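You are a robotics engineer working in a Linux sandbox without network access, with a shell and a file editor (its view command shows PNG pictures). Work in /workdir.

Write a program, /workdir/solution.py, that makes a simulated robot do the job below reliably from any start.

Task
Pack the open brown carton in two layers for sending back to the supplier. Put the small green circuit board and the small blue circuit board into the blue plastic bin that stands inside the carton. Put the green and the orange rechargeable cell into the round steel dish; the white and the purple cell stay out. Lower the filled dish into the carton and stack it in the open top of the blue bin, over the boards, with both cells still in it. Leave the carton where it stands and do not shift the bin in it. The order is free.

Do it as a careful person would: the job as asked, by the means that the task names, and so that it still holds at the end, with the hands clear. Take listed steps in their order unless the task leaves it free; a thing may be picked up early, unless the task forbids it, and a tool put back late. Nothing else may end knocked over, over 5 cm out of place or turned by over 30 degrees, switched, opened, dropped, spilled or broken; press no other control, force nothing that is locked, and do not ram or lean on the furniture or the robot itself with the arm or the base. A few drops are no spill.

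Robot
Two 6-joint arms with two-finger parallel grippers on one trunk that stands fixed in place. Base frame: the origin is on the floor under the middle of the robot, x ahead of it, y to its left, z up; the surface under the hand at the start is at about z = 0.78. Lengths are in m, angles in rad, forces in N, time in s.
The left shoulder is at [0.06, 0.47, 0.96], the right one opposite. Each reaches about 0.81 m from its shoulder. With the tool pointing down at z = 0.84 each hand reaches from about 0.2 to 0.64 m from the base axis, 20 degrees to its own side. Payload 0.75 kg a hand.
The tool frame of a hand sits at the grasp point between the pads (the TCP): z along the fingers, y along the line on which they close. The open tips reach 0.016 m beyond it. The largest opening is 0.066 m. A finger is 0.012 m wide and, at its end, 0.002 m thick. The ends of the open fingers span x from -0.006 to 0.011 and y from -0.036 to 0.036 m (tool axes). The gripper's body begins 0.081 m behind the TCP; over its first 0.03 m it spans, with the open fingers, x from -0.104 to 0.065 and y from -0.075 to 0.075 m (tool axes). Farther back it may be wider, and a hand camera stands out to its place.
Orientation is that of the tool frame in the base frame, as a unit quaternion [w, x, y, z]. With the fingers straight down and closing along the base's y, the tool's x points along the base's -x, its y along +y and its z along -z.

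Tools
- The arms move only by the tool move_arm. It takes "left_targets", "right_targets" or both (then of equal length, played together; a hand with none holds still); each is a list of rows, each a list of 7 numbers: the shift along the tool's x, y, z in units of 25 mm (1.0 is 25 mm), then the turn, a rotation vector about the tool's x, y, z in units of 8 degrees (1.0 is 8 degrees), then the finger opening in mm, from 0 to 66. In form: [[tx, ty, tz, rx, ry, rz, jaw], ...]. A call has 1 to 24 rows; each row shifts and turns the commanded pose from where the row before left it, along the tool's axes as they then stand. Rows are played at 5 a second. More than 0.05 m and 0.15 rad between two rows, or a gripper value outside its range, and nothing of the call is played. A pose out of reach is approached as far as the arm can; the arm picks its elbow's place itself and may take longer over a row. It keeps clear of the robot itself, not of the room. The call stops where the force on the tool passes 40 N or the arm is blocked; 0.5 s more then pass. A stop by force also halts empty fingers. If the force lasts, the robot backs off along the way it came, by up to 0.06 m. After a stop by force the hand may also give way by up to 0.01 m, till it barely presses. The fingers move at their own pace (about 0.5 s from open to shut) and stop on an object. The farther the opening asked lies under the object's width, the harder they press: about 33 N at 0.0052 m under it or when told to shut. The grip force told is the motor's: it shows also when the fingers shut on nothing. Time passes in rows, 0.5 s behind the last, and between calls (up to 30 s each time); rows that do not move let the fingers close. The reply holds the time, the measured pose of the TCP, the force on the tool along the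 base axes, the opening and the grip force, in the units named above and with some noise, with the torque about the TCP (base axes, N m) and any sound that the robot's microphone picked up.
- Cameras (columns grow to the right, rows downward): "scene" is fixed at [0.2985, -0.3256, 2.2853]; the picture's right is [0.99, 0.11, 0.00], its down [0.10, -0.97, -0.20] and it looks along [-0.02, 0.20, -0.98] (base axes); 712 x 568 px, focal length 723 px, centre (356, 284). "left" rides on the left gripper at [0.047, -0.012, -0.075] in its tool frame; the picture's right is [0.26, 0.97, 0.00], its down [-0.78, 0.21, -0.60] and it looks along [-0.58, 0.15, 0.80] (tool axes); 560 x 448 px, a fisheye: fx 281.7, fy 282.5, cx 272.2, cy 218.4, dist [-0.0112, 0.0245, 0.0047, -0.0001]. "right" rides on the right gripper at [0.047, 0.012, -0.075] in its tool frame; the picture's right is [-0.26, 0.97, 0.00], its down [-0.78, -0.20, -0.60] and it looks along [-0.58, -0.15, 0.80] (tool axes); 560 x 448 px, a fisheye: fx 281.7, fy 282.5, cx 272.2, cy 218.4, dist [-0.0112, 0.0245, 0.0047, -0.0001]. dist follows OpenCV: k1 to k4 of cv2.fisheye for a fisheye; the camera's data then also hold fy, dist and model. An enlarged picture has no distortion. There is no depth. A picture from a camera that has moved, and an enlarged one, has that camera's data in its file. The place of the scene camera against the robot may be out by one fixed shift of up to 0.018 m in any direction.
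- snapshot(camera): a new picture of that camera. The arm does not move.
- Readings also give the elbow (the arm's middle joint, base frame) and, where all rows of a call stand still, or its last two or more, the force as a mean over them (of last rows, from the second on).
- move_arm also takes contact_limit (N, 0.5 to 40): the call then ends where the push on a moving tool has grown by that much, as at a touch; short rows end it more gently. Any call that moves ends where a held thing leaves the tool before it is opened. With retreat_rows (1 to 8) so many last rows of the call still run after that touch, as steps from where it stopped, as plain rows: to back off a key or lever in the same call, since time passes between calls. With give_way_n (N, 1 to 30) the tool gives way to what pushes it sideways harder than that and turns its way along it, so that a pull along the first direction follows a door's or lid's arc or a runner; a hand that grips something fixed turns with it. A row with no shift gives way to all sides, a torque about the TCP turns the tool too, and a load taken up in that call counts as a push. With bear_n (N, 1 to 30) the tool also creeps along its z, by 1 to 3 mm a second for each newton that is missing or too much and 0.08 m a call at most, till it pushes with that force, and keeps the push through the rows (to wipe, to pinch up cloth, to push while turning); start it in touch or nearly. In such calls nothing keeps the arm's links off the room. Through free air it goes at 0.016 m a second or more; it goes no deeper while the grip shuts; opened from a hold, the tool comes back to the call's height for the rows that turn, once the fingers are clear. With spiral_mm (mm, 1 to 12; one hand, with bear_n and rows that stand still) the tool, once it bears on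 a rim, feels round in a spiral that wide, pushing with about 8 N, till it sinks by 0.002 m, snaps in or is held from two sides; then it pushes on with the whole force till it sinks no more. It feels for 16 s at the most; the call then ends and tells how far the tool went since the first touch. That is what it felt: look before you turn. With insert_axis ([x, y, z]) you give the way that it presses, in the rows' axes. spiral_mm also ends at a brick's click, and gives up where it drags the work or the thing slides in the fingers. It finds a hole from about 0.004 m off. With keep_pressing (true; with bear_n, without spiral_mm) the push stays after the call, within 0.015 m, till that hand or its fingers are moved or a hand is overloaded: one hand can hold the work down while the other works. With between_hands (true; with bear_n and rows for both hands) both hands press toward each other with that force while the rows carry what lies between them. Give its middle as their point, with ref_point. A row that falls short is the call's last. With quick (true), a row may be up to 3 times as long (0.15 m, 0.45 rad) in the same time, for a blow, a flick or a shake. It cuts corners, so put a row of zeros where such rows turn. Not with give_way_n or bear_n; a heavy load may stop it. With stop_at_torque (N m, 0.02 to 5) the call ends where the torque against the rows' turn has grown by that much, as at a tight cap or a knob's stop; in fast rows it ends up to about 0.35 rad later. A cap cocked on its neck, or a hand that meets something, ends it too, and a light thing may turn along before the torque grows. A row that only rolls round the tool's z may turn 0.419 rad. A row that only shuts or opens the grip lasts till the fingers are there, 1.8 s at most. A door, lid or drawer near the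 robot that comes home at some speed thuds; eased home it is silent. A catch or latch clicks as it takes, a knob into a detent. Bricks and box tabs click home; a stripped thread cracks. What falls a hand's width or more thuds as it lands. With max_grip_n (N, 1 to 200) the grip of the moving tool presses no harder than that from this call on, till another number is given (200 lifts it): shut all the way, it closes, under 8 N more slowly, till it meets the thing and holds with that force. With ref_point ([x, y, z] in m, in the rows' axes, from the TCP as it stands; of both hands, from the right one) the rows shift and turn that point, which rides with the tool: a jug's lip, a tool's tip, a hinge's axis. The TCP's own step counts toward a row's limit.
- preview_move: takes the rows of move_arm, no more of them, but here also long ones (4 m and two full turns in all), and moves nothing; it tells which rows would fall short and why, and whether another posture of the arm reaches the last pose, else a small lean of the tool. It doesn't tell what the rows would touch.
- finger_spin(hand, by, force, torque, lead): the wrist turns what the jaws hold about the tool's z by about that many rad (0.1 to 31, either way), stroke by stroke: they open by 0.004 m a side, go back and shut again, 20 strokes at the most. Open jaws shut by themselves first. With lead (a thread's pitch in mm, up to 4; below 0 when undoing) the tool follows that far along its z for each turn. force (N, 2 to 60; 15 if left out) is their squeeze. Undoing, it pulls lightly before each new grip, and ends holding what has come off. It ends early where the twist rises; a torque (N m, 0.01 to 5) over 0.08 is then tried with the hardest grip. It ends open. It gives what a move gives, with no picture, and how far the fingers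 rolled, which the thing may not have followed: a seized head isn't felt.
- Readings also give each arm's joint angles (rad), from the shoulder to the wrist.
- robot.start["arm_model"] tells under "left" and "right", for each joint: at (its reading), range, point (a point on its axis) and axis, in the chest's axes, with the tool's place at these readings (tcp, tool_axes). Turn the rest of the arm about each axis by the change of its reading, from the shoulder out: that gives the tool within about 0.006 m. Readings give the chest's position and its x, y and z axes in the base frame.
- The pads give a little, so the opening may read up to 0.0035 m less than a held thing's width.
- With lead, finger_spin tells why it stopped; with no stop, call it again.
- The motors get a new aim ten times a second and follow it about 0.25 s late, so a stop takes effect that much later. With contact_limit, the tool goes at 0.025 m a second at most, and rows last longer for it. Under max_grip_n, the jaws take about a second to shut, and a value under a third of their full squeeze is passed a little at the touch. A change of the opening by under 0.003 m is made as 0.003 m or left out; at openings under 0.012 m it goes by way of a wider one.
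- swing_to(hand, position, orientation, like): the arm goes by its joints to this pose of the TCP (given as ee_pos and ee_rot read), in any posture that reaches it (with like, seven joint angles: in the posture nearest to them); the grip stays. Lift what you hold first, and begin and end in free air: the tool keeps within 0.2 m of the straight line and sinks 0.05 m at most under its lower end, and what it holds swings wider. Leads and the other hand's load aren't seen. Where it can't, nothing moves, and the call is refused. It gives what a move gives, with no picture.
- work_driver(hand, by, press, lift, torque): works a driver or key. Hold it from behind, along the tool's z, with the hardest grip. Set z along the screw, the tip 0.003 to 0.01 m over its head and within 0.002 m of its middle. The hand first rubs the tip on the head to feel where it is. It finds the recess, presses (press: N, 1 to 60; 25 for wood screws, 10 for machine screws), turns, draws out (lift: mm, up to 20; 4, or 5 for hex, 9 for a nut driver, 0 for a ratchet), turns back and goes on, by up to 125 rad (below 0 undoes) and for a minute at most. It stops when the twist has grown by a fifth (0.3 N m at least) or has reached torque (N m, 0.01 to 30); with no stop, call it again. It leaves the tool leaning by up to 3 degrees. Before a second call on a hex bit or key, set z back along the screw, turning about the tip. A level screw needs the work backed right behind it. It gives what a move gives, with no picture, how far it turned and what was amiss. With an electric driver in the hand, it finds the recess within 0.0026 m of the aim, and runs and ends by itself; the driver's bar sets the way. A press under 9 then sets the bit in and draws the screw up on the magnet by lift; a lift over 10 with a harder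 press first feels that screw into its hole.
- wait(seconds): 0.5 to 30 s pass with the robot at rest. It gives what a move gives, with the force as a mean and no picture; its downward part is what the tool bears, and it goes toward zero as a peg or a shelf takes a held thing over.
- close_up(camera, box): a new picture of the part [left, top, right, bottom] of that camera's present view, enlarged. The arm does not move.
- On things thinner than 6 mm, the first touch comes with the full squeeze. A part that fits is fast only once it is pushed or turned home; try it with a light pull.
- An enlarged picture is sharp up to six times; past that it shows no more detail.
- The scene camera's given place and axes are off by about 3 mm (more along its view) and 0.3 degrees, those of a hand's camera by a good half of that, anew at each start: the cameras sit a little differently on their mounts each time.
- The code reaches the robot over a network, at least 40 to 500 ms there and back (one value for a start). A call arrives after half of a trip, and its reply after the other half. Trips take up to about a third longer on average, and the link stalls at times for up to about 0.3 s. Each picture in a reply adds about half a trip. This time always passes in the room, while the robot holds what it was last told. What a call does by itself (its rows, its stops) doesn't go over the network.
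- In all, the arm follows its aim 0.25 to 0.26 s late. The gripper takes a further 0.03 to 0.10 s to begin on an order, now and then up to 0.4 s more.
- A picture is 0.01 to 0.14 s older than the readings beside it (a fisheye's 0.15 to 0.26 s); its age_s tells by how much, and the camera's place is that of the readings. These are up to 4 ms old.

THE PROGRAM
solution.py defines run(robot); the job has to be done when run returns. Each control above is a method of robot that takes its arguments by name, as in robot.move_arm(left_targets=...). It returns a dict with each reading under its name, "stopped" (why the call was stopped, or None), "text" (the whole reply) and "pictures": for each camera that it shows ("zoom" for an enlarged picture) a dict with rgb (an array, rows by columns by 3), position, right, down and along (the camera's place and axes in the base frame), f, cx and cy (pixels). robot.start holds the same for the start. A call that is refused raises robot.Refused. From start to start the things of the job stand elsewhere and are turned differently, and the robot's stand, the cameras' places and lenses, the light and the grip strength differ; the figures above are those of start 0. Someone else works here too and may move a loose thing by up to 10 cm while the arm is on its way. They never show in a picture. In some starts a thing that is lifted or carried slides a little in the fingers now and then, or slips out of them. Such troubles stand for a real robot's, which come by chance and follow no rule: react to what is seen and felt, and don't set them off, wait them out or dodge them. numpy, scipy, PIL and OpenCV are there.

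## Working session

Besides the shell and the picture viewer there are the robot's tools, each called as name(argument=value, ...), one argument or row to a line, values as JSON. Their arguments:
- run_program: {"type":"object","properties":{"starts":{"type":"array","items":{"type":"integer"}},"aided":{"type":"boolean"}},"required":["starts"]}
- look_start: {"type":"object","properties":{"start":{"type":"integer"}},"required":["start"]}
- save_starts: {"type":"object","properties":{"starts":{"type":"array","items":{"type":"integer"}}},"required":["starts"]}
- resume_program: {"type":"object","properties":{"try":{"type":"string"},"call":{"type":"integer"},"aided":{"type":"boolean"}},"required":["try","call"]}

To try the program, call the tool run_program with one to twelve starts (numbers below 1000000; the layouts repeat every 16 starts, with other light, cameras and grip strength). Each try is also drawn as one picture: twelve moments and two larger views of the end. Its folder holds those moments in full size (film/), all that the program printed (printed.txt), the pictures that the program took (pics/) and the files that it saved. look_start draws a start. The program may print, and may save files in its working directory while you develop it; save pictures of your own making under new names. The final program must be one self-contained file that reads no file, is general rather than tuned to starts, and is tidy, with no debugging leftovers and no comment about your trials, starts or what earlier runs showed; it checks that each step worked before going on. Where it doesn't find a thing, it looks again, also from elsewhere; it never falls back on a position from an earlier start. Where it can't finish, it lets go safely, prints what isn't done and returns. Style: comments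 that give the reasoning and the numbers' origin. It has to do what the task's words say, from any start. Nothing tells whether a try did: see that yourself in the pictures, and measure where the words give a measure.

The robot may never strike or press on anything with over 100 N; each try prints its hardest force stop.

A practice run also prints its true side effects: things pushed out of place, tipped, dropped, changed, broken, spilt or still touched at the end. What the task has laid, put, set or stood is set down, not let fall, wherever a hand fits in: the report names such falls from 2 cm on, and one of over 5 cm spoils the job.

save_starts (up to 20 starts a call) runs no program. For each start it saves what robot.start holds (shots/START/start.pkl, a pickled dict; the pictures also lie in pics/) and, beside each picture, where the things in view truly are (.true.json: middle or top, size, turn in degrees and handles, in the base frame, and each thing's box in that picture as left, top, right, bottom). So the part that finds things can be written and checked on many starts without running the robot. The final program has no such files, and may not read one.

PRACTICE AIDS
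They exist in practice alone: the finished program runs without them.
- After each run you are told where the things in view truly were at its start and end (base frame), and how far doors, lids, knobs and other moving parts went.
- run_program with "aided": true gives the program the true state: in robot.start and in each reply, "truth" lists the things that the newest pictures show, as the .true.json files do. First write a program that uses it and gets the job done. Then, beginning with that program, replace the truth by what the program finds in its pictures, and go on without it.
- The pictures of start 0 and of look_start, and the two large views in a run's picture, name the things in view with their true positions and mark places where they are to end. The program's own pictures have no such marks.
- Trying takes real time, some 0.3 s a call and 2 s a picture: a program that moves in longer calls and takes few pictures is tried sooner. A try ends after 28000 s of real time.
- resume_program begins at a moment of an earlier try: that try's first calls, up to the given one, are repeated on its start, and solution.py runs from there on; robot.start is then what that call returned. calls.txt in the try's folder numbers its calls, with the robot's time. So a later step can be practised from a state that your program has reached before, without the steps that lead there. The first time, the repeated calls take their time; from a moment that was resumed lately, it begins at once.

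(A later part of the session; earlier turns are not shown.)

```bash
cd /workdir && cat parts/p1.py parts/p2.py parts/p3.py
```

```text
import itertools

import cv2
import numpy as np
from scipy.linalg import block_diag
from scipy.spatial import ConvexHull
from scipy.spatial.transform import Rotation

DEG = np.pi / 180
UP = np.array([0.0, 0.0, 1.0])
DOWN = np.diag([-1.0, 1.0, -1.0])       # the tool's axes with the fingers straight down


class Setback(Exception):
    """A step did not work out; the job goes on from a fresh look at everything."""


# ---------------------------------------------------------------- poses (4 x 4 matrices)

def turn(vector):
    vector = np.array(vector, float)
    return Rotation.from_rotvec(vector.reshape(-1, 3)).as_matrix().reshape(vector.shape + (3,))


def turn_vector(matrix):
    return Rotation.from_matrix(matrix).as_rotvec()


def pose(position=(0, 0, 0), axes=np.eye(3)):
    """A frame, or a stack of frames where the position or the axes are stacks."""
    position = np.asarray(position, float)
    out = np.zeros(np.broadcast_shapes(position.shape[:-1], axes.shape[:-2]) + (4, 4))
    out[..., :3, :3], out[..., :3, 3], out[..., 3, 3] = axes, position, 1
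    return out


def flat_pose(x, y, z, yaw):
    return pose((x, y, z), turn(UP * yaw))


def yaw_of(frame):
    return np.arctan2(frame[1, 0], frame[0, 0])


def place(frame, points):
    """Points given in the frame, in base axes; a stack of frames gives a stack of point sets."""
    origin = frame[:3, 3] if frame.ndim == 2 else frame[..., None, :3, 3]
    return np.asarray(points) @ frame[..., :3, :3].swapaxes(-1, -2) + origin


def inverse(frame):
    return pose(-frame[:3, :3].T @ frame[:3, 3], frame[:3, :3].T)


def shifted(frame, shift):
    return pose(frame[..., :3, 3] + shift, frame[..., :3, :3])


def nudged(frame, change):
    """The frame shifted by change[:3] and turned about its own origin by change[3:], in base axes."""
    return pose(frame[..., :3, 3] + change[..., :3], turn(change[..., 3:]) @ frame[..., :3, :3])


def change_between(first, second):
    return np.r_[second[:3, 3] - first[:3, 3], turn_vector(second[:3, :3] @ first[:3, :3].T)]


def gap(first, second):
    """How far two frames are apart, in m; a turn counts as the way of a point 5 cm out."""
    return np.linalg.norm(change_between(first, second) * [1, 1, 1, 0.05, 0.05, 0.05])


def unit(vector):
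    return vector / (np.linalg.norm(vector, axis=-1, keepdims=True) + 1e-12)


def angle_about(axis, first, second):
    return np.arctan2((np.cross(first, second) * axis).sum(-1), (first * second).sum(-1))


def heading(angle):
    return np.stack([np.cos(angle), np.sin(angle), np.zeros_like(angle)], -1)


def wrapped(angle):
    return (angle + np.pi) % (2 * np.pi) - np.pi


def combinations(*values):
    return np.array(list(itertools.product(*values)), float)


def circle(radius, z, count):
    return radius * heading(np.arange(count) * 2 * np.pi / count) + z * UP


# ---------------------------------------------------------------- shapes
# Sizes in m, measured on enlarged pictures of the things. Each thing's origin is the middle
# of its foot; a cell's is its centre, with its axis along x.

BENCH = 0.78                                    # height of the bench, from the robot's description
CARTON = np.array([0.125, 0.105, 0.180])        # half length, half width, height
CARD = 0.004                                    # thickness of the carton's walls and floor
BIN = np.array([0.1175, 0.075, 0.125])          # half length and half width at the rim, height
BIN_TOP_INSIDE = np.array([0.105, 0.0715])      # free half sizes at the rim (a ledge takes some length)
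BIN_FLOOR_INSIDE = np.array([0.107, 0.064])     # and at the floor: the walls slope
BIN_FLOOR = 0.004
BOARD = np.array([0.045, 0.030, 0.007])         # half length, half width, height of its face on the spacers
RELAY = np.array([0.0222, 0.0116, 0.022])       # middle of the relay's top on the board
RELAY_HALF = np.array([0.0125, 0.0095])
TERMINAL = np.array([-0.0015, -0.0235, 0.0175]) # and of the terminal block's, which is green on both boards
CELL_HALF, CELL_RADIUS = 0.024, 0.007           # of its coloured wrap; the button stands 2 mm out
DISH_RIM, DISH_HEIGHT = 0.075, 0.042            # radius and height of the rim
DISH_FLOOR_RADIUS, DISH_FLOOR = 0.0628, 0.014   # the floor stands this high on the dish's foot
DISH_WALL = 0.0036                              # thickness of its wall
DISH_FOOT_RADIUS = 0.045
DISH_SEAT = 0.090                               # its foot's height in the bin's frame when it hangs in the bin's top


class Solid:
    """A convex body: it hides what lies behind it, and its outline can be fitted to a picture."""

    def __init__(self, points, bare_ends=False):
        hull = ConvexHull(points)
        self.points, self.middle = points, points.mean(0)
        self.planes = np.unique(hull.equations.round(9), axis=0)
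        self.triangles = points[hull.simplices]
        edges = np.array([(*np.intersect1d(hull.simplices[a], hull.simplices[b]), a, b)
                          for a, near in enumerate(hull.neighbors) for b in near
                          if a < b and hull.equations[a, :3] @ hull.equations[b, :3] < 0.9999])
        self.ends, self.faces = points[edges[:, :2]], hull.equations[edges[:, 2:]]
        self.coloured = (np.abs(self.faces[..., 0]) < 0.99) | (not bare_ends)

    def outline(self, eye):
        """The edges round the coloured faces that the eye sees."""
        facing = (self.faces[..., :3] @ eye + self.faces[..., 3] > 0) & self.coloured
        return self.ends[facing[:, 0] != facing[:, 1]]

    def hides(self, eye, points, margin):
        """Whether the sight lines to the points pass through the body, grown by the margin."""
        height = self.planes[:, :3] @ eye + self.planes[:, 3] - margin
        rate = (points - eye) @ self.planes[:, :3].T
        crossing = -height / np.where(np.abs(rate) < 1e-12, 1e-12, rate)
        enter = np.where(rate < 0, crossing, 0.0).max(-1)
        leave = np.where(rate >= 0, crossing, 1.0).min(-1)
        return np.maximum(enter, 0) < np.minimum(leave, 1)


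class Line:
    """A curve through the points, such as a rim."""

    def __init__(self, points, closed=True):
        self.middle = points.mean(0)
        self.ends = np.stack([points, np.roll(points, -1, 0)], 1)[:None if closed else -1]

    def outline(self, eye):
        return self.ends


def box(half_x, half_y, low, high):
    return combinations((-half_x, half_x), (-half_y, half_y), (low, high))


def rectangle(half_x, half_y, z):
    return Line(combinations((-half_x, half_x), (-half_y, half_y), (z,))[[0, 1, 3, 2]])


def edge_points(shapes, spacing):
    """Points along all edges of the shapes."""
    points = np.vstack([np.linspace(first, second, int(np.linalg.norm(second - first) / spacing) + 2)
                        for shape in shapes for first, second in shape.ends])
    return np.unique(points.round(5), axis=0)


def patch(half_x, half_y, middle):
    """Points that cover a level rectangle."""
    return combinations(np.linspace(-half_x, half_x, 9), np.linspace(-half_y, half_y, 5), (0,)) + middle


CARTON_BODY = Solid(box(*CARTON[:2], 0, CARTON[2]))
BIN_RIM = rectangle(*BIN)
BOARD_PLATE = Solid(box(*BOARD[:2], BOARD[2] - 0.0016, BOARD[2]))
BOARD_BODY = Solid(box(*BOARD[:2], 0, BOARD[2]))
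RELAY_BODY = Solid(box(*RELAY_HALF, BOARD[2], RELAY[2]) + RELAY * [1, 1, 0])
TERMINAL_BODY = Solid(box(0.0155, 0.0035, BOARD[2], TERMINAL[2]) + TERMINAL * [1, 1, 0])
CELL_BODY = Solid(np.vstack([circle(CELL_RADIUS, z, 12) for z in (-CELL_HALF, CELL_HALF)])[:, [2, 0, 1]], bare_ends=True)
DISH_RIM_LINE = Line(circle(DISH_RIM, DISH_HEIGHT + 0.0007, 72))     # its rolled edge stands a little proud
DISH_FLOOR_LINE = Line(circle(DISH_FLOOR_RADIUS, DISH_FLOOR, 72))
DISH_BODY = Solid(np.vstack([circle(DISH_RIM, DISH_HEIGHT, 16), circle(DISH_FLOOR_RADIUS + DISH_WALL, DISH_FLOOR - 0.002, 16),
                             circle(DISH_FOOT_RADIUS, 0, 16)]))

# The hand, in tool axes, from enlarged side views of the gripper; they agree with the robot's description.
WIDE_OPEN = 0.066       # the largest opening
TIP = 0.016             # the fingertips reach this far beyond the TCP
PAD_X = 0.004           # the middle of the pads lies this far off the TCP along the tool's x
PADS = pose((PAD_X, 0, TIP - 0.005))    # a load turns about this point when it swings
# The finger on the +y side, its pad at y = 0. It widens from 11 x 2 mm at the tip to 56 x 27 mm at its root.
FINGER = np.vstack([combinations((PAD_X - wide, PAD_X + wide), (inner, outer), (z,)) for z, wide, inner, outer in
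                    ((TIP, 0.0055, 0.0, 0.002), (-0.030, 0.020, 0.003, 0.023), (-0.052, 0.028, 0.005, 0.027),
                     (-0.072, 0.022, 0.005, 0.027))])
FINGERS = {side: Solid(FINGER * [1, side, 1]) for side in (-1, 1)}
# Its outline near the tip, as the hand's camera sees it.
FINGER_OUTLINE = np.array([(-0.0149, 0.0037, -0.0218), (-0.0012, 0, TIP), (0.009, 0, TIP), (0.0152, 0.0161, -0.017)])
HAND_BODY = [Solid(points) for points in (
    combinations((-0.018, 0.018), (-0.075, 0.075), (-0.072, -0.100)),           # the fingers' rail
    combinations((-0.040, 0.032), (-0.045, 0.045), (-0.085, -0.105)),           # and its back
    combinations((0.020, 0.065), (-0.024, 0.024), (-0.070, -0.098)),            # the camera
    combinations((-0.042, 0.022), (-0.030, 0.030), (-0.100, -0.225)),           # the wrist
    combinations((-0.070, -0.030), (-0.020, 0.020), (-0.112, -0.135)),          # a bracket, and the block on it
    np.array([(x, y, z) for y in (-0.023, 0.023)
              for x, z in ((-0.106, -0.094), (-0.117, -0.116), (-0.075, -0.136), (-0.064, -0.113))]))]
HAND_POINTS = edge_points(HAND_BODY, 0.012)
FINGER_POINTS = edge_points([FINGERS[1]], 0.012)


def finger_points(opening):
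    """Points on both fingers' edges; a stack of openings gives a stack of them."""
    one = FINGER_POINTS + np.asarray(opening)[..., None, None] * [0, 0.5, 0]
    return np.concatenate([one, one * [1, -1, 1]], -2)

# ---------------------------------------------------------------- pictures

# Per colour: the range of its hue in degrees, its least saturation, and a mix of red, green and blue that
# is high on it. The things' hues are 25 (carton, cell), 125 to 140 (cell, board) and 222 (bin, board); the
# purple cell's is 264. Green may be paler, as under glare: no stain or shadow on the bench is greenish.
COLOURS = {"orange": (14, 44, 0.13, (1.0, 0.0, -1.0)), "green": (95, 175, 0.06, (-0.6, 1.0, -0.4)),
           "blue": (195, 245, 0.13, (-0.7, -0.3, 1.0))}


def white_gains(rgb):
    """Gains that take out a camera's colour cast: the brightest greyish pixels are the white bench."""
    pixels = rgb.reshape(-1, 3).astype(np.float32)
    high, low = pixels.max(1), pixels.min(1)
    pixels = pixels[(high < 250) & (high > 40) & (high - low < 0.25 * high)]
    if len(pixels) < 1000:
        return np.ones(3, np.float32)
    pixels = pixels[pixels.sum(1) >= np.percentile(pixels.sum(1), 60)]
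    return 1 / np.median(pixels / pixels.mean(1, keepdims=True), 0)


class View:
    """A picture with its camera. `frame` is where the camera is taken to be; a fit may correct it."""

    def __init__(self, picture, gains):
        axes = np.array([picture["right"], picture["down"], picture["along"]], float).T
        self.frame = pose(picture["position"], turn(turn_vector(axes)))
        self.focal = np.array([picture["f"], picture.get("fy", picture["f"])])
        self.centre = np.array([picture["cx"], picture["cy"]])
        self.dist = picture.get("dist") if picture.get("model") == "fisheye" else None
        self.rgb = cv2.GaussianBlur(picture["rgb"].astype(np.float32) * gains.astype(np.float32), (0, 0), 0.7)
        self.size = np.array(self.rgb.shape[1::-1])
        self.hsv = cv2.cvtColor(self.rgb / 255, cv2.COLOR_RGB2HSV)
        self.blind = np.zeros(self.rgb.shape[:2], np.float32)      # 1 where the hand or its load is in the way

    def pixels(self, points, frame=None):
        local = place(inverse(self.frame if frame is None else frame), points)
        if self.dist is None:
            return self.centre + self.focal * local[..., :2] / np.maximum(local[..., 2:], 1e-3)
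        off = np.linalg.norm(local[..., :2], axis=-1, keepdims=True) + 1e-12
        angle = np.minimum(np.arctan2(off, local[..., 2:]), 1.6)
        bent = angle * (1 + sum(k * angle ** (2 * i + 2) for i, k in enumerate(self.dist)))
        return self.centre + self.focal * local[..., :2] * bent / off

    def sample(self, image, pixels, outside=0.0):
        pixels = np.asarray(pixels, np.float32)
        if pixels.size == 0:
            return np.zeros(pixels.shape[:-1] + image.shape[2:])
        if pixels.ndim == 2:
            return self.sample(image, pixels[:, None], outside)[:, 0]
        return cv2.remap(image, pixels[..., 0], pixels[..., 1], cv2.INTER_LINEAR, borderValue=(outside,) * 3)

    def free(self, pixels):
        return self.sample(self.blind, pixels, 1.0) < 0.01

    def cover(self, solid, frame, grow):
        """Mark the body as in the way, and `grow` pixels around it. Its edges are curved in a fisheye."""
        sides = np.linspace(solid.triangles, np.roll(solid.triangles, -1, 1), 6, axis=2)
        for outline in self.pixels(place(frame, sides.reshape(len(sides), -1, 3))).astype(np.int32):
            cv2.fillPoly(self.blind, [outline], 1.0)
            cv2.polylines(self.blind, [outline], True, 1.0, 2 * grow)

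    def mask(self, colour, least=0.0):
        """1 where the picture has that colour. Dark pixels need more saturation: theirs is mostly grain."""
        low, high, palest, _ = COLOURS[colour]
        least = max(least, palest)
        hue, saturation, value = cv2.split(self.hsv)
        return ((hue > low) & (hue < high) & (saturation * value > least * value + 0.012)).astype(np.float32)


class Part:
    """An outline to be fitted: a shape, its colour (None: any sharp line), and a test for what is in sight."""

    def __init__(self, shape, colour, in_sight=None):
        self.shape, self.colour, self.in_sight = shape, colour, in_sight


def outline_samples(view, camera, part, frame):
    """Points about 7 pixels apart on the part's outline, their pixels and the outward normals there."""
    eye = place(inverse(frame), camera[:3, 3])
    ends = part.shape.outline(eye)
    along = ends[:, 1] - ends[:, 0]
    lengths = np.linalg.norm(along, axis=1)
    spacing = 7 * max(np.linalg.norm(eye - part.shape.middle), 0.05) / view.focal[0]
    marks = np.arange(spacing / 2, lengths.sum(), max(spacing, lengths.sum() / 300))
    edge = np.searchsorted(np.cumsum(lengths), marks)
    points = ends[edge, 1] - unit(along[edge]) * (np.cumsum(lengths)[edge] - marks)[:, None]
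    world = place(frame, points)
    pixels = view.pixels(world, camera)
    tangent = unit(view.pixels(place(frame, points + 1e-4 * unit(along[edge])), camera) - pixels)
    normals = tangent[:, ::-1] * [1, -1]
    inward = view.pixels(place(frame, points + 1e-4 * unit(part.shape.middle - points)), camera) - pixels
    normals *= -np.sign((normals * inward).sum(1, keepdims=True))
    seen = (pixels > 3).all(1) & (pixels < view.size - 4).all(1) & view.free(pixels)
    if part.in_sight is not None:
        seen &= part.in_sight(camera[:3, 3], world, frame)
    return points[seen], pixels[seen], normals[seen]


def edge_offsets(view, colour, pixels, normals, reach):
    """How far out along each normal the picture has its edge, in pixels; NaN where it has none."""
    steps = np.arange(-reach - 4, reach + 5)
    lines = pixels[:, None] + steps[:, None] * normals[:, None]
    sideways = normals[:, None, ::-1] * [1, -1]
    rgb = sum(view.sample(view.rgb, lines + s * sideways) for s in (-1.5, 0, 1.5)) / 3
    free = view.free(lines)
    count = 2 * reach + 1

    def at(values, shift):
        return values[:, 4 + shift:4 + shift + count]

    if colour is None:
        # Polished steel has no colour of its own: take the steepest change of any kind.
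        slope = np.sqrt((np.gradient(np.log(rgb + 20), axis=1) ** 2).mean(-1))
        strength = (at(slope, -1) + at(slope, 0) + at(slope, 1)) / 3
        usable = strength > 0.025
        strength = np.sqrt(strength)
    elif colour == "dark":
        level = rgb.mean(-1)
        strength = np.maximum(at(level, 1) - at(level, -1), 0)
        usable = (strength > 6) & (at(level, 3) > 1.5 * at(level, -3))
    else:
        level = rgb @ np.array(COLOURS[colour][3], np.float32)
        inside = view.sample(view.mask(colour), lines)
        strength = np.maximum(at(level, -1) - at(level, 1), 0)
        usable = (at(inside, -3) + at(inside, -2) > 1.2) & (strength > 2.5) & (
            at(level, 3) + at(level, 4) < 0.5 * (at(level, -3) + at(level, -2)))
    usable &= at(free, -4) & at(free, 4)
    score = strength * usable * np.exp(-0.5 * (np.arange(-reach, reach + 1) / (0.8 * reach)) ** 2)
    rows, best = np.arange(len(pixels)), np.clip(score.argmax(1), 1, count - 2)
    before, peak, after = (strength[rows, best + s] for s in (-1, 0, 1))
    fine = np.clip(0.5 * (before - after) / np.minimum(before - 2 * peak + after, -1e-6), -1, 1)
    return np.where(score.max(1) > 0, best - reach + fine, np.nan)


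class Fit:
    """Fit outlines to a picture.

    build(x) gives the camera's frame and one frame a part; x has the mean 0 and the given spread
    (standard deviations or a covariance) beforehand. The edges are sought first as far off as
    `reach` (an angle), then ever nearer. Afterwards x, cov, camera and frames hold the result, and
    for each part `shown` the number of outline points in sight and `found` the share with an edge
    (`share` is that of all parts together).
    """

    def __init__(self, view, parts, build, spread, reach, start=None):
        spread = np.asarray(spread, float)
        prior = np.linalg.inv(spread) if spread.ndim == 2 else np.diag(spread ** -2)
        x = np.zeros(len(prior)) if start is None else np.array(start, float)
        widest = max(reach * view.focal[0], 4)
        self.cov = np.linalg.inv(prior)
        for pixels in [widest] + [max(widest * 0.6 ** i, 4) for i in range(int(np.log(widest / 4) / 0.51) + 3)]:
            marks = self._marks(view, parts, build(x), int(pixels))
            weights = np.concatenate([mark[3] for mark in marks])
            if len(weights) == 0:
                break
            misses = self._misses(view, marks, build(x))
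            rates = np.array([self._misses(view, marks, build(x + 1e-5 * step)) - misses
                              for step in np.eye(len(x))]).T / 1e-5
            move = np.zeros(len(x))
            for scale in (0.6, 0.4, 0.3, 0.25):     # edges of other things count less and less
                robust = weights / (1 + ((misses + rates @ move) / (scale * pixels)) ** 2) ** 2
                self.cov = np.linalg.inv(prior + rates.T @ (rates * robust[:, None]))
                move = -self.cov @ (prior @ x + rates.T @ (robust * misses))
            x = x + move
        self.x, (self.camera, self.frames) = x, build(x)
        self.shown, self.found = [], []
        for part, frame in zip(parts, self.frames):
            _, pixels, normals = outline_samples(view, self.camera, part, frame)
            close = np.abs(edge_offsets(view, part.colour, pixels, normals, 4)) < 2 if len(pixels) else [False]
            self.shown.append(len(pixels))
            self.found.append(float(np.mean(close)))
        self.share = np.dot(self.shown, self.found) / max(sum(self.shown), 1)

    @staticmethod
    def _marks(view, parts, built, reach):
        camera, frames = built
        marks = []
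        for part, frame in zip(parts, frames):
            points, pixels, normals = outline_samples(view, camera, part, frame)
            offsets = edge_offsets(view, part.colour, pixels, normals, reach) if len(points) else np.zeros(0)
            has = np.isfinite(offsets)
            # An edge is good to 0.7 pixels and a shape to 0.4 mm. Neighbours err alike, so a part
            # counts as 20 separate readings at the most.
            distance = np.linalg.norm(place(frame, points[has]) - camera[:3, 3], axis=1)
            weights = min(1, 20 / max(has.sum(), 1)) / (0.7 ** 2 + (0.0004 * view.focal[0] / distance) ** 2)
            marks.append((points[has], pixels[has] + offsets[has, None] * normals[has], normals[has], weights))
        return marks

    @staticmethod
    def _misses(view, marks, built):
        camera, frames = built
        return np.concatenate([((view.pixels(place(frame, points), camera) - edges) * normals).sum(1)
                               for (points, edges, normals, _), frame in zip(marks, frames)])


def through_opening(eye, points, frame, z, inside):
    """Whether the sight lines to points below a rim, z above the frame, pass it where inside(x, y) holds."""
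    eye, points = place(inverse(frame), eye), place(inverse(frame), points)
    share = np.clip((z - points[..., 2:]) / np.maximum(eye[2] - points[..., 2:], 1e-6), 0, 1)
    crossing = points + share * (eye - points)
    return inside(crossing[..., 0], crossing[..., 1]) | (points[..., 2] > z) | (eye[2] < z)


def seen_in_box(eye, points, frame, half_x, half_y, z):
    return through_opening(eye, points, frame, z, lambda x, y: (np.abs(x) < half_x - 0.002) & (np.abs(y) < half_y - 0.002))


def seen_in_dish(eye, points, dish):
    return through_opening(eye, points, dish, DISH_HEIGHT, lambda x, y: np.hypot(x, y) < DISH_RIM - 0.003)


def hidden_by(solids, frame, eye, points, margin=0.002):
    """Whether any of the solids, standing at the frame, is between the eye and each point."""
    back = inverse(frame)
    return np.any([solid.hides(place(back, eye), place(back, points), margin) for solid in solids], 0)


GRID = 0.0025


class Surface:
    """A level area as a picture shows it, laid out on a grid: here patterns are sought."""

    def __init__(self, view, frame, half, in_sight):
        self.view, self.frame, self.in_sight = view, frame, in_sight
        self.grid = np.stack(np.meshgrid(*(np.arange(-h, h, GRID) for h in half), 0.0, indexing="ij"), -1)[:, :, 0]

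    def layer(self, image, z):
        """The image as it lies z above the area, and where that is in sight."""
        points = place(self.frame, self.grid + z * UP)
        pixels = self.view.pixels(points)
        return self.view.sample(image, pixels), self.view.free(pixels) & self.in_sight(self.view.frame[:3, 3], points)

    @staticmethod
    def mean_over(layer, points, weights=1.0):
        """For each grid point, the layer's mean over the points laid around it."""
        cells = np.rint(points[:, :2] / GRID).astype(int)
        reach = np.abs(cells).max()
        kernel = np.zeros((2 * reach + 1,) * 2, np.float32)
        np.add.at(kernel, tuple((cells + reach).T), weights / len(points))
        return cv2.filter2D(layer.astype(np.float32), -1, kernel, borderType=cv2.BORDER_CONSTANT)

    def colour_match(self, pattern, yaws, saturation=0.0):
        """A pattern lists (points, colour, whether they have it); the score is the product of the shares that agree."""
        scores = np.ones((len(yaws),) + self.grid.shape[:2], np.float32)
        for points, colour, has in pattern:
            mask, seen = self.layer(self.view.mask(colour, saturation), points[0, 2])
            agrees = np.where(seen, mask if has else 1 - mask, 0.4 if has else 0.7)     # what is hidden may agree
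            for score, yaw in zip(scores, yaws):
                score *= self.mean_over(agrees, points @ turn(UP * yaw).T)
        return scores.max(0), yaws[scores.argmax(0)]

    def ring_match(self, rings):
        """For rings (radius, z): how well the picture's edges run along them, whichever side is brighter."""
        score = 0
        for radius, z in rings:
            level, seen = self.layer(np.log(self.view.rgb.mean(-1) + 20), z)
            along_x, along_y = np.gradient(level)
            # Squaring doubles an edge's angle, which makes both signs alike; faint edges count less.
            edges = seen * (along_x + 1j * along_y) ** 2 / (along_x ** 2 + along_y ** 2 + 0.02 ** 2)
            points = circle(radius, 0, 180)
            doubled = ((points[:, 0] + 1j * points[:, 1]) / radius) ** 2
            score += self.mean_over(edges.real, points, doubled.real) + self.mean_over(edges.imag, points, doubled.imag)
        return score / len(rings), np.zeros_like(score)

    def best_places(self, scores, yaws, least, z):
        """The frames at the three best scores that are at least 2 cm apart."""
        places = []
        while len(places) < 3 and scores.max() > least:
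            best = np.unravel_index(scores.argmax(), scores.shape)
            places.append(self.frame @ flat_pose(*self.grid[best][:2], z, yaws[best]))
            scores = scores * (np.linalg.norm(self.grid - self.grid[best], axis=-1) > 0.02)
        return places
```

```bash
cd /workdir && cat parts/p4.py; sed -n 1,260p parts/p5.py
```

```text
# ---------------------------------------------------------------- the arms
# The six joints, in the order used here: base, shoulder, elbow, forearm roll, wrist pitch, wrist roll.

# Friction lets a joint rest short of its aim, whichever way it went. From commanded against read angles:
# this much, and at shoulder and elbow more for each metre that the wrist is out, as their load grows.
DEAD_BAND = np.array([0.15, 0.35, 0.2, 0.1, 0.1, 0.1]) * DEG
DEAD_BAND_GROWTH = np.array([0, 1.8, 0.6, 0, 0, 0]) * DEG
# The angles that plans keep to. They lie inside the joints' ranges, and away from the stretched elbow
# and the straight wrist, where the joints swing widely for small moves. The elbow's upper end keeps
# the hand off the arm's own base.
LOWEST = np.array([-np.pi, -2.6, 0.55, -1.3, 0.35, -2.8])
HIGHEST = np.array([np.pi, -0.2, 2.5, 1.3, 2.1, 2.8])


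class Arm:
    """One arm. `read` is the tool's pose by the motors, `tool` its true pose as far as that is known."""

    def __init__(self, robot, side, errors):
        self.robot, self.side = robot, side
        model = robot.start["arm_model"][side]
        shoulder, elbow, wrist = np.array(model["point"])[[1, 3, 5]]
        self.shoulder = place(pose(robot.start["chest position"], np.array(robot.start["chest axes"]).T), shoulder)
        self.upper, self.fore, self.hand = np.linalg.norm([elbow - shoulder, wrist - elbow, model["tcp"] - wrist], axis=1)
        self.errors = errors            # the six joints' offsets, then the shift and turn that they leave unexplained
        self.mount = None               # how the camera sits off its nominal place, once measured
        self.play = np.zeros(6)         # how far each joint's aim is ahead of it
        self.jaw = WIDE_OPEN            # the opening that is asked for
        self.load = None                # the thing in the hand,
        self.grip = None                # the tool's pose in its frame as planned,
        self.held = None                # its frame in the tool's as last seen,
        self.width = None               # the opening at which it was gripped,
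        self.taken = None               # and from which spot, with which pose of the tool
        self.note(robot.start)
        self.last_look = self.read

    def note(self, reply):
        w, x, y, z = reply[self.side + "_ee_rot"]
        self.read = pose(reply[self.side + "_ee_pos"], Rotation.from_quat([x, y, z, w]).as_matrix())
        self.opening = reply[self.side + "_opening"]

    def linkage(self, tool):
        """The joints' angles for a pose (or a stack of them), elbow up, and the tool's shift and turn per joint."""
        tcp, along = tool[..., :3, 3], tool[..., :3, 2]
        wrist = tcp - self.hand * along
        out = wrist - self.shoulder
        span = np.linalg.norm(out, axis=-1)
        bearing = np.arctan2(out[..., 1], out[..., 0])
        across = heading(bearing + np.pi / 2)
        rise = np.arctan2(out[..., 2], np.hypot(out[..., 0], out[..., 1])) + np.arccos(np.clip(
            (self.upper ** 2 + span ** 2 - self.fore ** 2) / (2 * self.upper * span), -1, 1))
        upper = np.cos(rise)[..., None] * heading(bearing) + np.sin(rise)[..., None] * UP
        elbow = self.shoulder + self.upper * upper
        fore = unit(wrist - elbow)
        hinge = unit(np.cross(fore, along))
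        angles = np.stack([bearing, -rise, angle_about(across, upper, fore), angle_about(fore, across, hinge),
                           angle_about(hinge, fore, along), angle_about(along, hinge, tool[..., :3, 1])], -1)
        axes = np.stack(np.broadcast_arrays(UP, across, across, fore, hinge, along), -2)
        pivots = np.stack(np.broadcast_arrays(self.shoulder, self.shoulder, elbow, wrist, wrist, wrist), -2)
        return angles, np.concatenate([np.cross(axes, tcp[..., None, :] - pivots), axes], -1).swapaxes(-1, -2)

    def error_at(self, read):
        return self.linkage(read)[1] @ self.errors[:6] + self.errors[6:]

    @property
    def tool(self):
        return nudged(self.read, self.error_at(self.read))

    @property
    def slide(self):
        """How the load has shifted and turned from its planned place between the pads, in tool axes."""
        return change_between(PADS, self.held @ self.grip @ PADS)

    def reading_for(self, tool):
        read = tool
        for _ in range(3):
            read = nudged(tool, -self.error_at(read))
        return read

    def strain(self, tools):
        """How far the poses take the worst joint beyond the angles that plans keep to; below 0 within them."""
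        angles = self.linkage(self.reading_for(tools))[0]
        return np.maximum(LOWEST - angles, angles - HIGHEST)[..., 1:].max(-1)

    def within_reach(self, path):
        """The poses, each leant towards the shoulder as little as it takes to keep the elbow bent."""
        away = np.cross(UP, unit((self.shoulder - path[:, :3, 3]) * [1, 1, 0]))
        leans = np.arange(0, 30)[:, None, None] * DEG * np.c_[0 * away, away]
        options = nudged(path, leans)
        bent = self.linkage(self.reading_for(options))[0][..., 2] >= LOWEST[2] - 0.05
        return options[bent.argmax(0), np.arange(len(path))]

    def between(self, first, second, step):
        """Poses along the straight way. The yaw is counted from the arm's bearing, so the wrist never winds up."""
        ends = []
        for tool in (first, second):
            bearing = self.linkage(tool)[0][0]
            lean = np.cross(-UP, tool[:3, 2])
            lean = unit(lean) * np.arctan2(np.linalg.norm(lean), -tool[2, 2])
            ends.append(np.r_[tool[:3, 3], lean, bearing + wrapped(yaw_of(turn(-lean) @ tool[:3, :3] @ DOWN) - bearing)])
        way = ends[1] - ends[0]
        count = int(np.ceil(max(np.linalg.norm(way[:3]), 0.22 * np.linalg.norm(way[3:]), 1e-6) / step))
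        mixed = ends[0] + np.arange(1, count + 1)[:, None] / count * way
        return pose(mixed[:, :3], turn(mixed[:, 3:6]) @ turn(mixed[:, 6:] * UP) @ DOWN)

    def follow(self, path):
        """Go through the true poses, each joint aimed ahead by its dead band. Gives why it stopped, or None."""
        path = np.concatenate([self.read[None], self.reading_for(path)])
        angles, rates = self.linkage(path)
        out = np.linalg.norm((path[:, :3, 3] - self.hand * path[:, :3, 2] - self.shoulder)[:, :2], axis=1)
        bands, plays = DEAD_BAND + out[:, None] * DEAD_BAND_GROWTH, [self.play]
        for moved, band in zip(wrapped(np.diff(angles, axis=0)), bands[1:]):
            # A joint is swung through its band only for a real move, not for one as small as the arm's scatter.
            plays.append(np.clip(plays[-1] + 5 * moved, -band, band))
        aims = nudged(path, (rates @ np.array(plays)[..., None])[..., 0])
        rows = []
        for first, second in zip(aims, aims[1:]):
            step = change_between(np.eye(4), inverse(first) @ second)
            parts = int(max(np.linalg.norm(step[:3]) / 0.048, np.linalg.norm(step[3:]) / 0.145)) + 1    # a row's limits
            rows += [np.r_[turn(-step[3:] * i / parts) @ step[:3] / 0.025, step[3:] / (8 * DEG)] / parts for i in range(parts)]
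        stopped = self.send(rows + [np.zeros(6)])
        self.play = np.zeros(6) if stopped else plays[-1]
        return stopped

    def ease(self, goal):
        """Take back the part of the last move that the tool could not follow, and with it the push."""
        shift = self.read[:3, :3].T @ (self.tool[:3, 3] - goal[:3, 3])
        self.send([np.r_[shift / 0.025, 0, 0, 0], np.zeros(6)])

    def send(self, rows):
        for at in range(0, len(rows), 24):
            targets = [[*map(float, row), 1000 * float(self.jaw)] for row in rows[at:at + 24]]
            try:
                reply = self.robot.move_arm(**{self.side + "_targets": targets})
            except self.robot.Refused as refusal:
                raise Setback(f"a move was refused: {refusal}")
            self.note(reply)
            if reply["stopped"]:
                return reply["stopped"]
        return None

    def set_jaw(self, opening):
        """Open or shut the fingers with the arm at rest; they take up to a second."""
        self.jaw = opening
        self.send([np.zeros(6)] * 4)


# ---------------------------------------------------------------- the things of the job

def tool_axes(yaw, pitch=0.0, roll=0.0):
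    """Fingers down, turned by the yaw, then leant about the closing line (pitch) and across it (roll)."""
    yaw, pitch, roll = np.broadcast_arrays(yaw, pitch, roll)
    return turn(yaw[..., None] * UP) @ DOWN @ turn(pitch[..., None] * [0, 1, 0]) @ turn(roll[..., None] * [1, 0, 0])


def with_pads_at(points, axes, depth):
    """The tool poses at which the points lie midway between the pads, `depth` up from the fingertips."""
    return pose(points - axes @ [PAD_X, 0, TIP] + depth * axes[..., 2], axes)


class Thing:
    """A loose thing. `spot` is where it was last seen ("bench", "bin", "dish", "hand" or None), `frame` how it lay.

    Each kind tells how to find it (places, parts), its signed distance from points in its frame, and how to
    take and leave it: grips and rests turn rows of numbers, within grip_range and rest_range, into poses
    and a measure of how much each is disliked, so that a search can weigh them against the room for the hand.
    """
    rest = 0.0          # height of its origin over what it lies on
    lead_in = 0.0       # for this last stretch the fingers come and go along their own axis, not straight down
    give = np.array([0.004, 0.0007, 0.004, 0.02, 0.2, 0.02])    # in tool axes, how far the pads let it shift and turn

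    def __init__(self, name, colour=None):
        self.name, self.colour = name, colour
        self.spot = self.frame = None
        self.tries = 0
        self.points = edge_points(self.solids, 0.012)


class Board(Thing):
    """A circuit board. It is taken by its relay: held so, it hangs lowest, and the hand is too wide for the bin."""
    goal = "bin"
    solids = [BOARD_BODY, RELAY_BODY, TERMINAL_BODY]
    least_width = 0.015
    depth = 0.012       # the fingertips go this far down the relay's 15 mm

    def places(self, surface, spot):
        pattern = [(np.vstack([patch(0.022, 0.020, (-0.019, 0.006, BOARD[2])),
                               patch(0.040, 0.001, (0, 0.026, BOARD[2]))]), self.colour, True),
                   (patch(0.009, 0.006, RELAY), self.colour, False)]
        if spot == "bin" and self.colour == "blue":     # blue on blue: its green terminal block tells it
            pattern += [(patch(0.012, 0.001, TERMINAL), "green", True),
                        (edge_points([rectangle(0.022, 0.010, 0)], 0.004) + TERMINAL, "green", False)]
        else:
            pattern.append((edge_points([rectangle(BOARD[0] + 0.006, BOARD[1] + 0.006, BOARD[2])], 0.005), self.colour, False))
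        return surface.best_places(*surface.colour_match(pattern, np.arange(0, 360, 10) * DEG), 0.2, 0)

    def parts(self, in_sight, spot):
        def uncovered(eye, points, frame):
            return in_sight(eye, points) & ~hidden_by([RELAY_BODY, TERMINAL_BODY], frame, eye, points, 0.001)
        if self.colour == "green" or spot == "bench":
            return [Part(BOARD_PLATE, self.colour, uncovered)]
        # Against the blue bin, and with glare on it, the blue board has only plain edges and its terminal block.
        return [Part(TERMINAL_BODY, "green", lambda eye, points, frame: in_sight(eye, points)),
                Part(BOARD_PLATE, None, uncovered) if spot == "hand" else
                Part(RELAY_BODY, None, lambda eye, points, frame: in_sight(eye, points))]

    def distance(self, points):
        return box_distance(points - UP * RELAY[2] / 2, np.r_[BOARD[:2], RELAY[2] / 2])

    # A grip's numbers: one of four sides, and the pitch.
    grip_range = [(0, 4), (-45 * DEG, 45 * DEG)]

    def grips(self, numbers):
        """Tool poses in the thing's frame, the openings to come with, and how much each grip is disliked."""
        side, pitch = np.floor(numbers[:, 0]), numbers[:, 1]
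        lengthwise = side % 2 == 1
        tools = with_pads_at(RELAY - UP * self.depth / 2, tool_axes(side * np.pi / 2, pitch), self.depth / 2)
        # Crosswise, a finger must pass between the relay and a capacitor 11 mm from it.
        # From side 1 the board reaches towards the bin's end, which leaves most room for the other one.
        dislike = np.abs(pitch) / (30 * DEG) + 1.5 * ~lengthwise + 0.5 * (side == 3)
        return tools, np.where(lengthwise, 0.043, 0.030), dislike

    # x, y and yaw in the bin, the tilts about the bin's axes, and the height left to fall. The hand's rail
    # is wider than the bin and would stop on its rim 15 mm early; tilted, one end of the rail dips into
    # the bin and the board's far end comes down on the floor.
    rest_range = [(-0.075, 0.075), (-0.03, 0.03), (-np.pi, np.pi), (-16 * DEG, 16 * DEG), (-8 * DEG, 8 * DEG), (0, 0.015)]

    def rests(self, numbers):
        x, y, yaw, about_x, about_y, fall = numbers.T
        axes = turn(np.c_[about_x, about_y, 0 * x]) @ turn(yaw[:, None] * UP)
        corners = box(*BOARD[:2], 0, 0) @ axes.swapaxes(1, 2)
        from_middle = (np.sign(x)[:, None] * (x[:, None] + corners[..., 0])).min(1)    # each keeps to its half of the bin
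        dislike = (about_x / (14 * DEG)) ** 2 + (about_y / (8 * DEG)) ** 2 + fall / 0.0015 + np.maximum(0.012 - from_middle, 0) / 0.003
        return pose(np.c_[x, y, fall - corners[..., 2].min(1)], axes), dislike


class Cell(Thing):
    goal = "dish"
    solids = [CELL_BODY]
    rest = CELL_RADIUS
    least_width = 0.009

    def places(self, surface, spot):
        pattern = [(patch(0.020, 0.003, UP * CELL_RADIUS), self.colour, True),
                   (edge_points([rectangle(CELL_HALF + 0.008, CELL_RADIUS + 0.008, CELL_RADIUS)], 0.004), self.colour, False)]
        # Both ends look alike, so the yaws are counted round the last one known.
        last = 0 if self.frame is None else yaw_of(inverse(surface.frame) @ self.frame)
        yaws = last + np.arange(-90, 90, 10) * DEG
        # The wrap's saturation is 0.7 (orange) or 0.45 (green). Its mirror image in the steel is paler, and
        # so is the brown floor beside the bench; but so is the wrap itself under glare.
        return [frame for saturation in (0.45 if self.colour == "orange" else 0.28, 0.0)
                for frame in surface.best_places(*surface.colour_match(pattern, yaws, saturation), 0.3, self.rest)]

    def parts(self, in_sight, spot):
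        def stands_out(eye, points, frame):     # against the carton behind it, an orange edge doesn't
            behind = 0.02 * (self.colour == "orange" and spot == "bench")
            return in_sight(eye, points) & in_sight(eye, points + behind * unit(points - eye))
        return [Part(CELL_BODY, self.colour, stands_out)]

    def distance(self, points):
        return corner_distance(np.abs(points[..., 0]) - CELL_HALF, np.hypot(points[..., 1], points[..., 2]) - CELL_RADIUS)

    # One of four sides, the pitch and the roll. Beside a wall the hand's rail has no room across the
    # cell; then the cell is taken by its ends, with the hand leaning away.
    grip_range = [(0, 4), (-45 * DEG, 45 * DEG), (-15 * DEG, 15 * DEG)]

    def grips(self, numbers):
        side, pitch = np.floor(numbers[:, 0]), numbers[:, 1]
        by_ends = side % 2 == 1
        roll = numbers[:, 2] * ~by_ends
        axes = tool_axes(side * np.pi / 2, pitch, roll)
        # The lowest corner of the shut fingertips comes to 1 mm over what the cell lies on.
        drop = 0.0055 * np.abs(np.sin(pitch)) + (CELL_RADIUS + 0.002) * np.abs(np.sin(roll))
        depth = (CELL_RADIUS - 0.001 - drop) / -axes[:, 2, 2]
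        tools = with_pads_at(np.zeros(3), axes, depth[:, None])
        dislike = np.abs(pitch) / (30 * DEG) + np.abs(roll) / (12 * DEG) + 0.8 * by_ends
        return tools, np.where(by_ends, WIDE_OPEN, 0.034), dislike

    rest_range = [(-0.035, 0.035), (-0.035, 0.035), (-np.pi, np.pi)]    # x, y and yaw on the dish's floor

    def rests(self, numbers):
        x, y, yaw = numbers.T
        return pose(np.c_[x, y, 0 * x + CELL_RADIUS + 0.001], turn(yaw[:, None] * UP)), np.hypot(x, y) / 0.03


class Dish(Thing):
    """The steel dish. It is pinched by its sloping wall, the fingers leaning out along it."""
    goal = "bin"
    solids = [DISH_BODY]
    least_width = 0.0012
    slope = 21 * DEG
    lead_in = 0.033
    give = np.array([0.004, 0.0012, 0.008, 0.07, 0.2, 0.05])    # its weight is far off the pads, and twists them

    def places(self, surface, spot):
        rings = [(DISH_RIM - 0.001, DISH_HEIGHT), (DISH_FLOOR_RADIUS, DISH_FLOOR)]
        return surface.best_places(*surface.ring_match(rings), 0.2, 0)

    def parts(self, in_sight, spot):
        return [Part(DISH_RIM_LINE, None, lambda eye, points, frame: in_sight(eye, points)),
                Part(DISH_FLOOR_LINE, None, lambda eye, points, frame: in_sight(eye, points) & seen_in_dish(eye, points, frame))]

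    def distance(self, points, inside=False):
        share = np.clip((points[..., 2] - DISH_FLOOR) / (DISH_HEIGHT - DISH_FLOOR), -1, 1)
        out = np.hypot(points[..., 0], points[..., 1]) - DISH_FLOOR_RADIUS - share * (DISH_RIM - DISH_WALL - DISH_FLOOR_RADIUS)
        return corner_distance(np.where(inside, -out, out - DISH_WALL), points[..., 2] - DISH_HEIGHT)

    # Where on the rim, which way round the hand is, the pitch, and how far the fingertips go down the wall's 30 mm.
    # The dish's weight levers the fingers apart, and only a deep hold keeps it level under a weak grip. The
    # shallow one is for where a cell lies against the wall: it stays above the cell.
    grip_range = [(-np.pi, np.pi), (0, 2), (-25 * DEG, 25 * DEG), (0.014, 0.027)]

    def grips(self, numbers):
        azimuth, flip, pitch, depth = numbers[:, 0], np.floor(numbers[:, 1]), numbers[:, 2], numbers[:, 3:]
        axes = turn(heading(azimuth + np.pi / 2) * self.slope) @ tool_axes(azimuth + (flip - 0.5) * np.pi, pitch)
        points = (DISH_RIM - DISH_WALL / 2 - depth / 2 * np.tan(self.slope)) * heading(azimuth) + UP * (DISH_HEIGHT - depth / 2)
        dislike = np.abs(pitch) / (20 * DEG) + (0.027 - depth[:, 0]) / 0.002
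        return with_pads_at(points, axes, depth / 2), np.full(len(numbers), 0.026), dislike

    rest_range = [(-0.012, 0.012), (-np.pi, np.pi), (-5 * DEG, 5 * DEG), (-5 * DEG, 5 * DEG)]     # x, yaw and tilts in the bin

    def rests(self, numbers):
        x, yaw, about_x, about_y = numbers.T
        axes = turn(np.c_[about_x, about_y, 0 * x]) @ turn(yaw[:, None] * UP)
        rim = np.c_[x, 0 * x, DISH_HEIGHT + 0.001 + DISH_RIM * np.abs(about_x)]     # the lower side just meets the bin
        return pose(rim - DISH_HEIGHT * axes[:, :, 2], axes), (x / 0.012) ** 2 + (about_x ** 2 + about_y ** 2) / (3 * DEG) ** 2


def corner_distance(first, second):
    """Signed distance from a body, given those from two of its sides that meet at a right angle."""
    return np.hypot(np.maximum(first, 0), np.maximum(second, 0)) + np.minimum(np.maximum(first, second), 0)


def outline_distance(points, half):
    return corner_distance(np.abs(points[..., 0]) - half[..., 0], np.abs(points[..., 1]) - half[..., 1])


def box_distance(points, half):
    return corner_distance(outline_distance(points, half), np.abs(points[..., 2]) - half[2])


# ---------------------------------------------------------------- what is known of the work place

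# Standard deviations of what is unknown at first. The joints' offsets account for the "2 to 6 degrees"
# by which a hand lies off its readings; they leave about 1.5 mm and 0.4 degrees, which change with the posture.
OFFSET_SPREAD = np.array([1.5, 1.0, 1.0, 3.0, 2.5, 2.5]) * DEG
REST_SPREAD = np.array([0.002] * 3 + [0.5 * DEG] * 3)
SCENE_SPREAD = np.array([0.010] * 3 + [0.3 * DEG] * 3)
MOUNT_SPREAD = np.array([0.002] * 3 + [0.2 * DEG] * 3)
BOX_SPREAD = np.array([0.02, 0.02, 6 * DEG] * 2)                    # carton and bin, as the pattern search finds them
LYING_SPREAD = np.array([0.01, 0.01, 0.0004, 0.006, 0.006, 0.2])    # a thing that lies flat
STANDING_SPREAD = np.r_[LYING_SPREAD[:5], 1e-4]                     # the dish is round, so its yaw is held
HANGING_SPREAD = np.array([0.005] * 3 + [0.15, 0.15, 1e-4])         # the dish in the bin's top
# How a load may have moved between the pads since the last look: along the tool's x, along its z, and about its y.
SLIDES = [(0, 0, 0), (0, 0.006, 0), (0, 0.012, 0), (0, 0.018, 0), (0, 0.024, 0), (0.008, 0, 0), (-0.008, 0, 0),
          *((0, down, swing) for down, swing in itertools.product((0, 0.009), (0.2, -0.2, 0.4, -0.4, 0.8, -0.8)))]
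SCENE, BOXES = slice(24, 30), slice(30, 36)
WORK_AREA = (pose((0.40, 0, BENCH)), (0.32, 0.72))                  # the part of the bench that the arms reach


class Room:
    """A Kalman filter over both arms' errors, the scene camera's error and the places of carton and bin,
    and the loose things as they were last seen."""

    def __init__(self, robot):
        self.robot = robot
        self.gains = {camera: white_gains(picture["rgb"]) for camera, picture in robot.start["pictures"].items()}
        self.state = np.zeros(36)
        self.cov = np.diag(np.r_[OFFSET_SPREAD, REST_SPREAD, OFFSET_SPREAD, REST_SPREAD, SCENE_SPREAD, BOX_SPREAD] ** 2)
        self.arms = [Arm(robot, "left", self.state[:12]), Arm(robot, "right", self.state[12:24])]
        self.boards = [Board("green board", "green"), Board("blue board", "blue")]
        self.cells = [Cell("green cell", "green"), Cell("orange cell", "orange")]
        self.dish = Dish("dish")
        self.things = self.boards + self.cells + [self.dish]
        self.clutter = []

    @staticmethod
    def boxes_at(numbers):
        return flat_pose(*numbers[:2], BENCH, numbers[2]), flat_pose(*numbers[3:5], BENCH + CARD, numbers[5])

    @property
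    def carton(self):
        return self.boxes_at(self.state[BOXES])[0]

    @property
    def bin(self):
        return self.boxes_at(self.state[BOXES])[1]

    # ------------ pictures

    def attach(self, view, base, rates):
        """Tie the view's camera to the filter: it rides on `base`, which is off by rates @ state."""
        riding = inverse(base) @ view.frame
        view.rates = rates
        view.camera = lambda change: nudged(base, rates @ self.state + change) @ riding
        view.frame = view.camera(0)
        return view

    def scene_view(self, whole=None, around=None, half=None):
        """The scene camera's picture, or, given that, a new enlarged one that reaches `half` around a point."""
        if whole is None:
            picture = self.robot.snapshot(camera="scene")["pictures"]["scene"]
        else:
            size = half * whole.focal[0] / np.linalg.norm(around - whole.frame[:3, 3]) * whole.size / whole.size[1]
            middle = np.clip(whole.pixels(around), size, whole.size - size)
```

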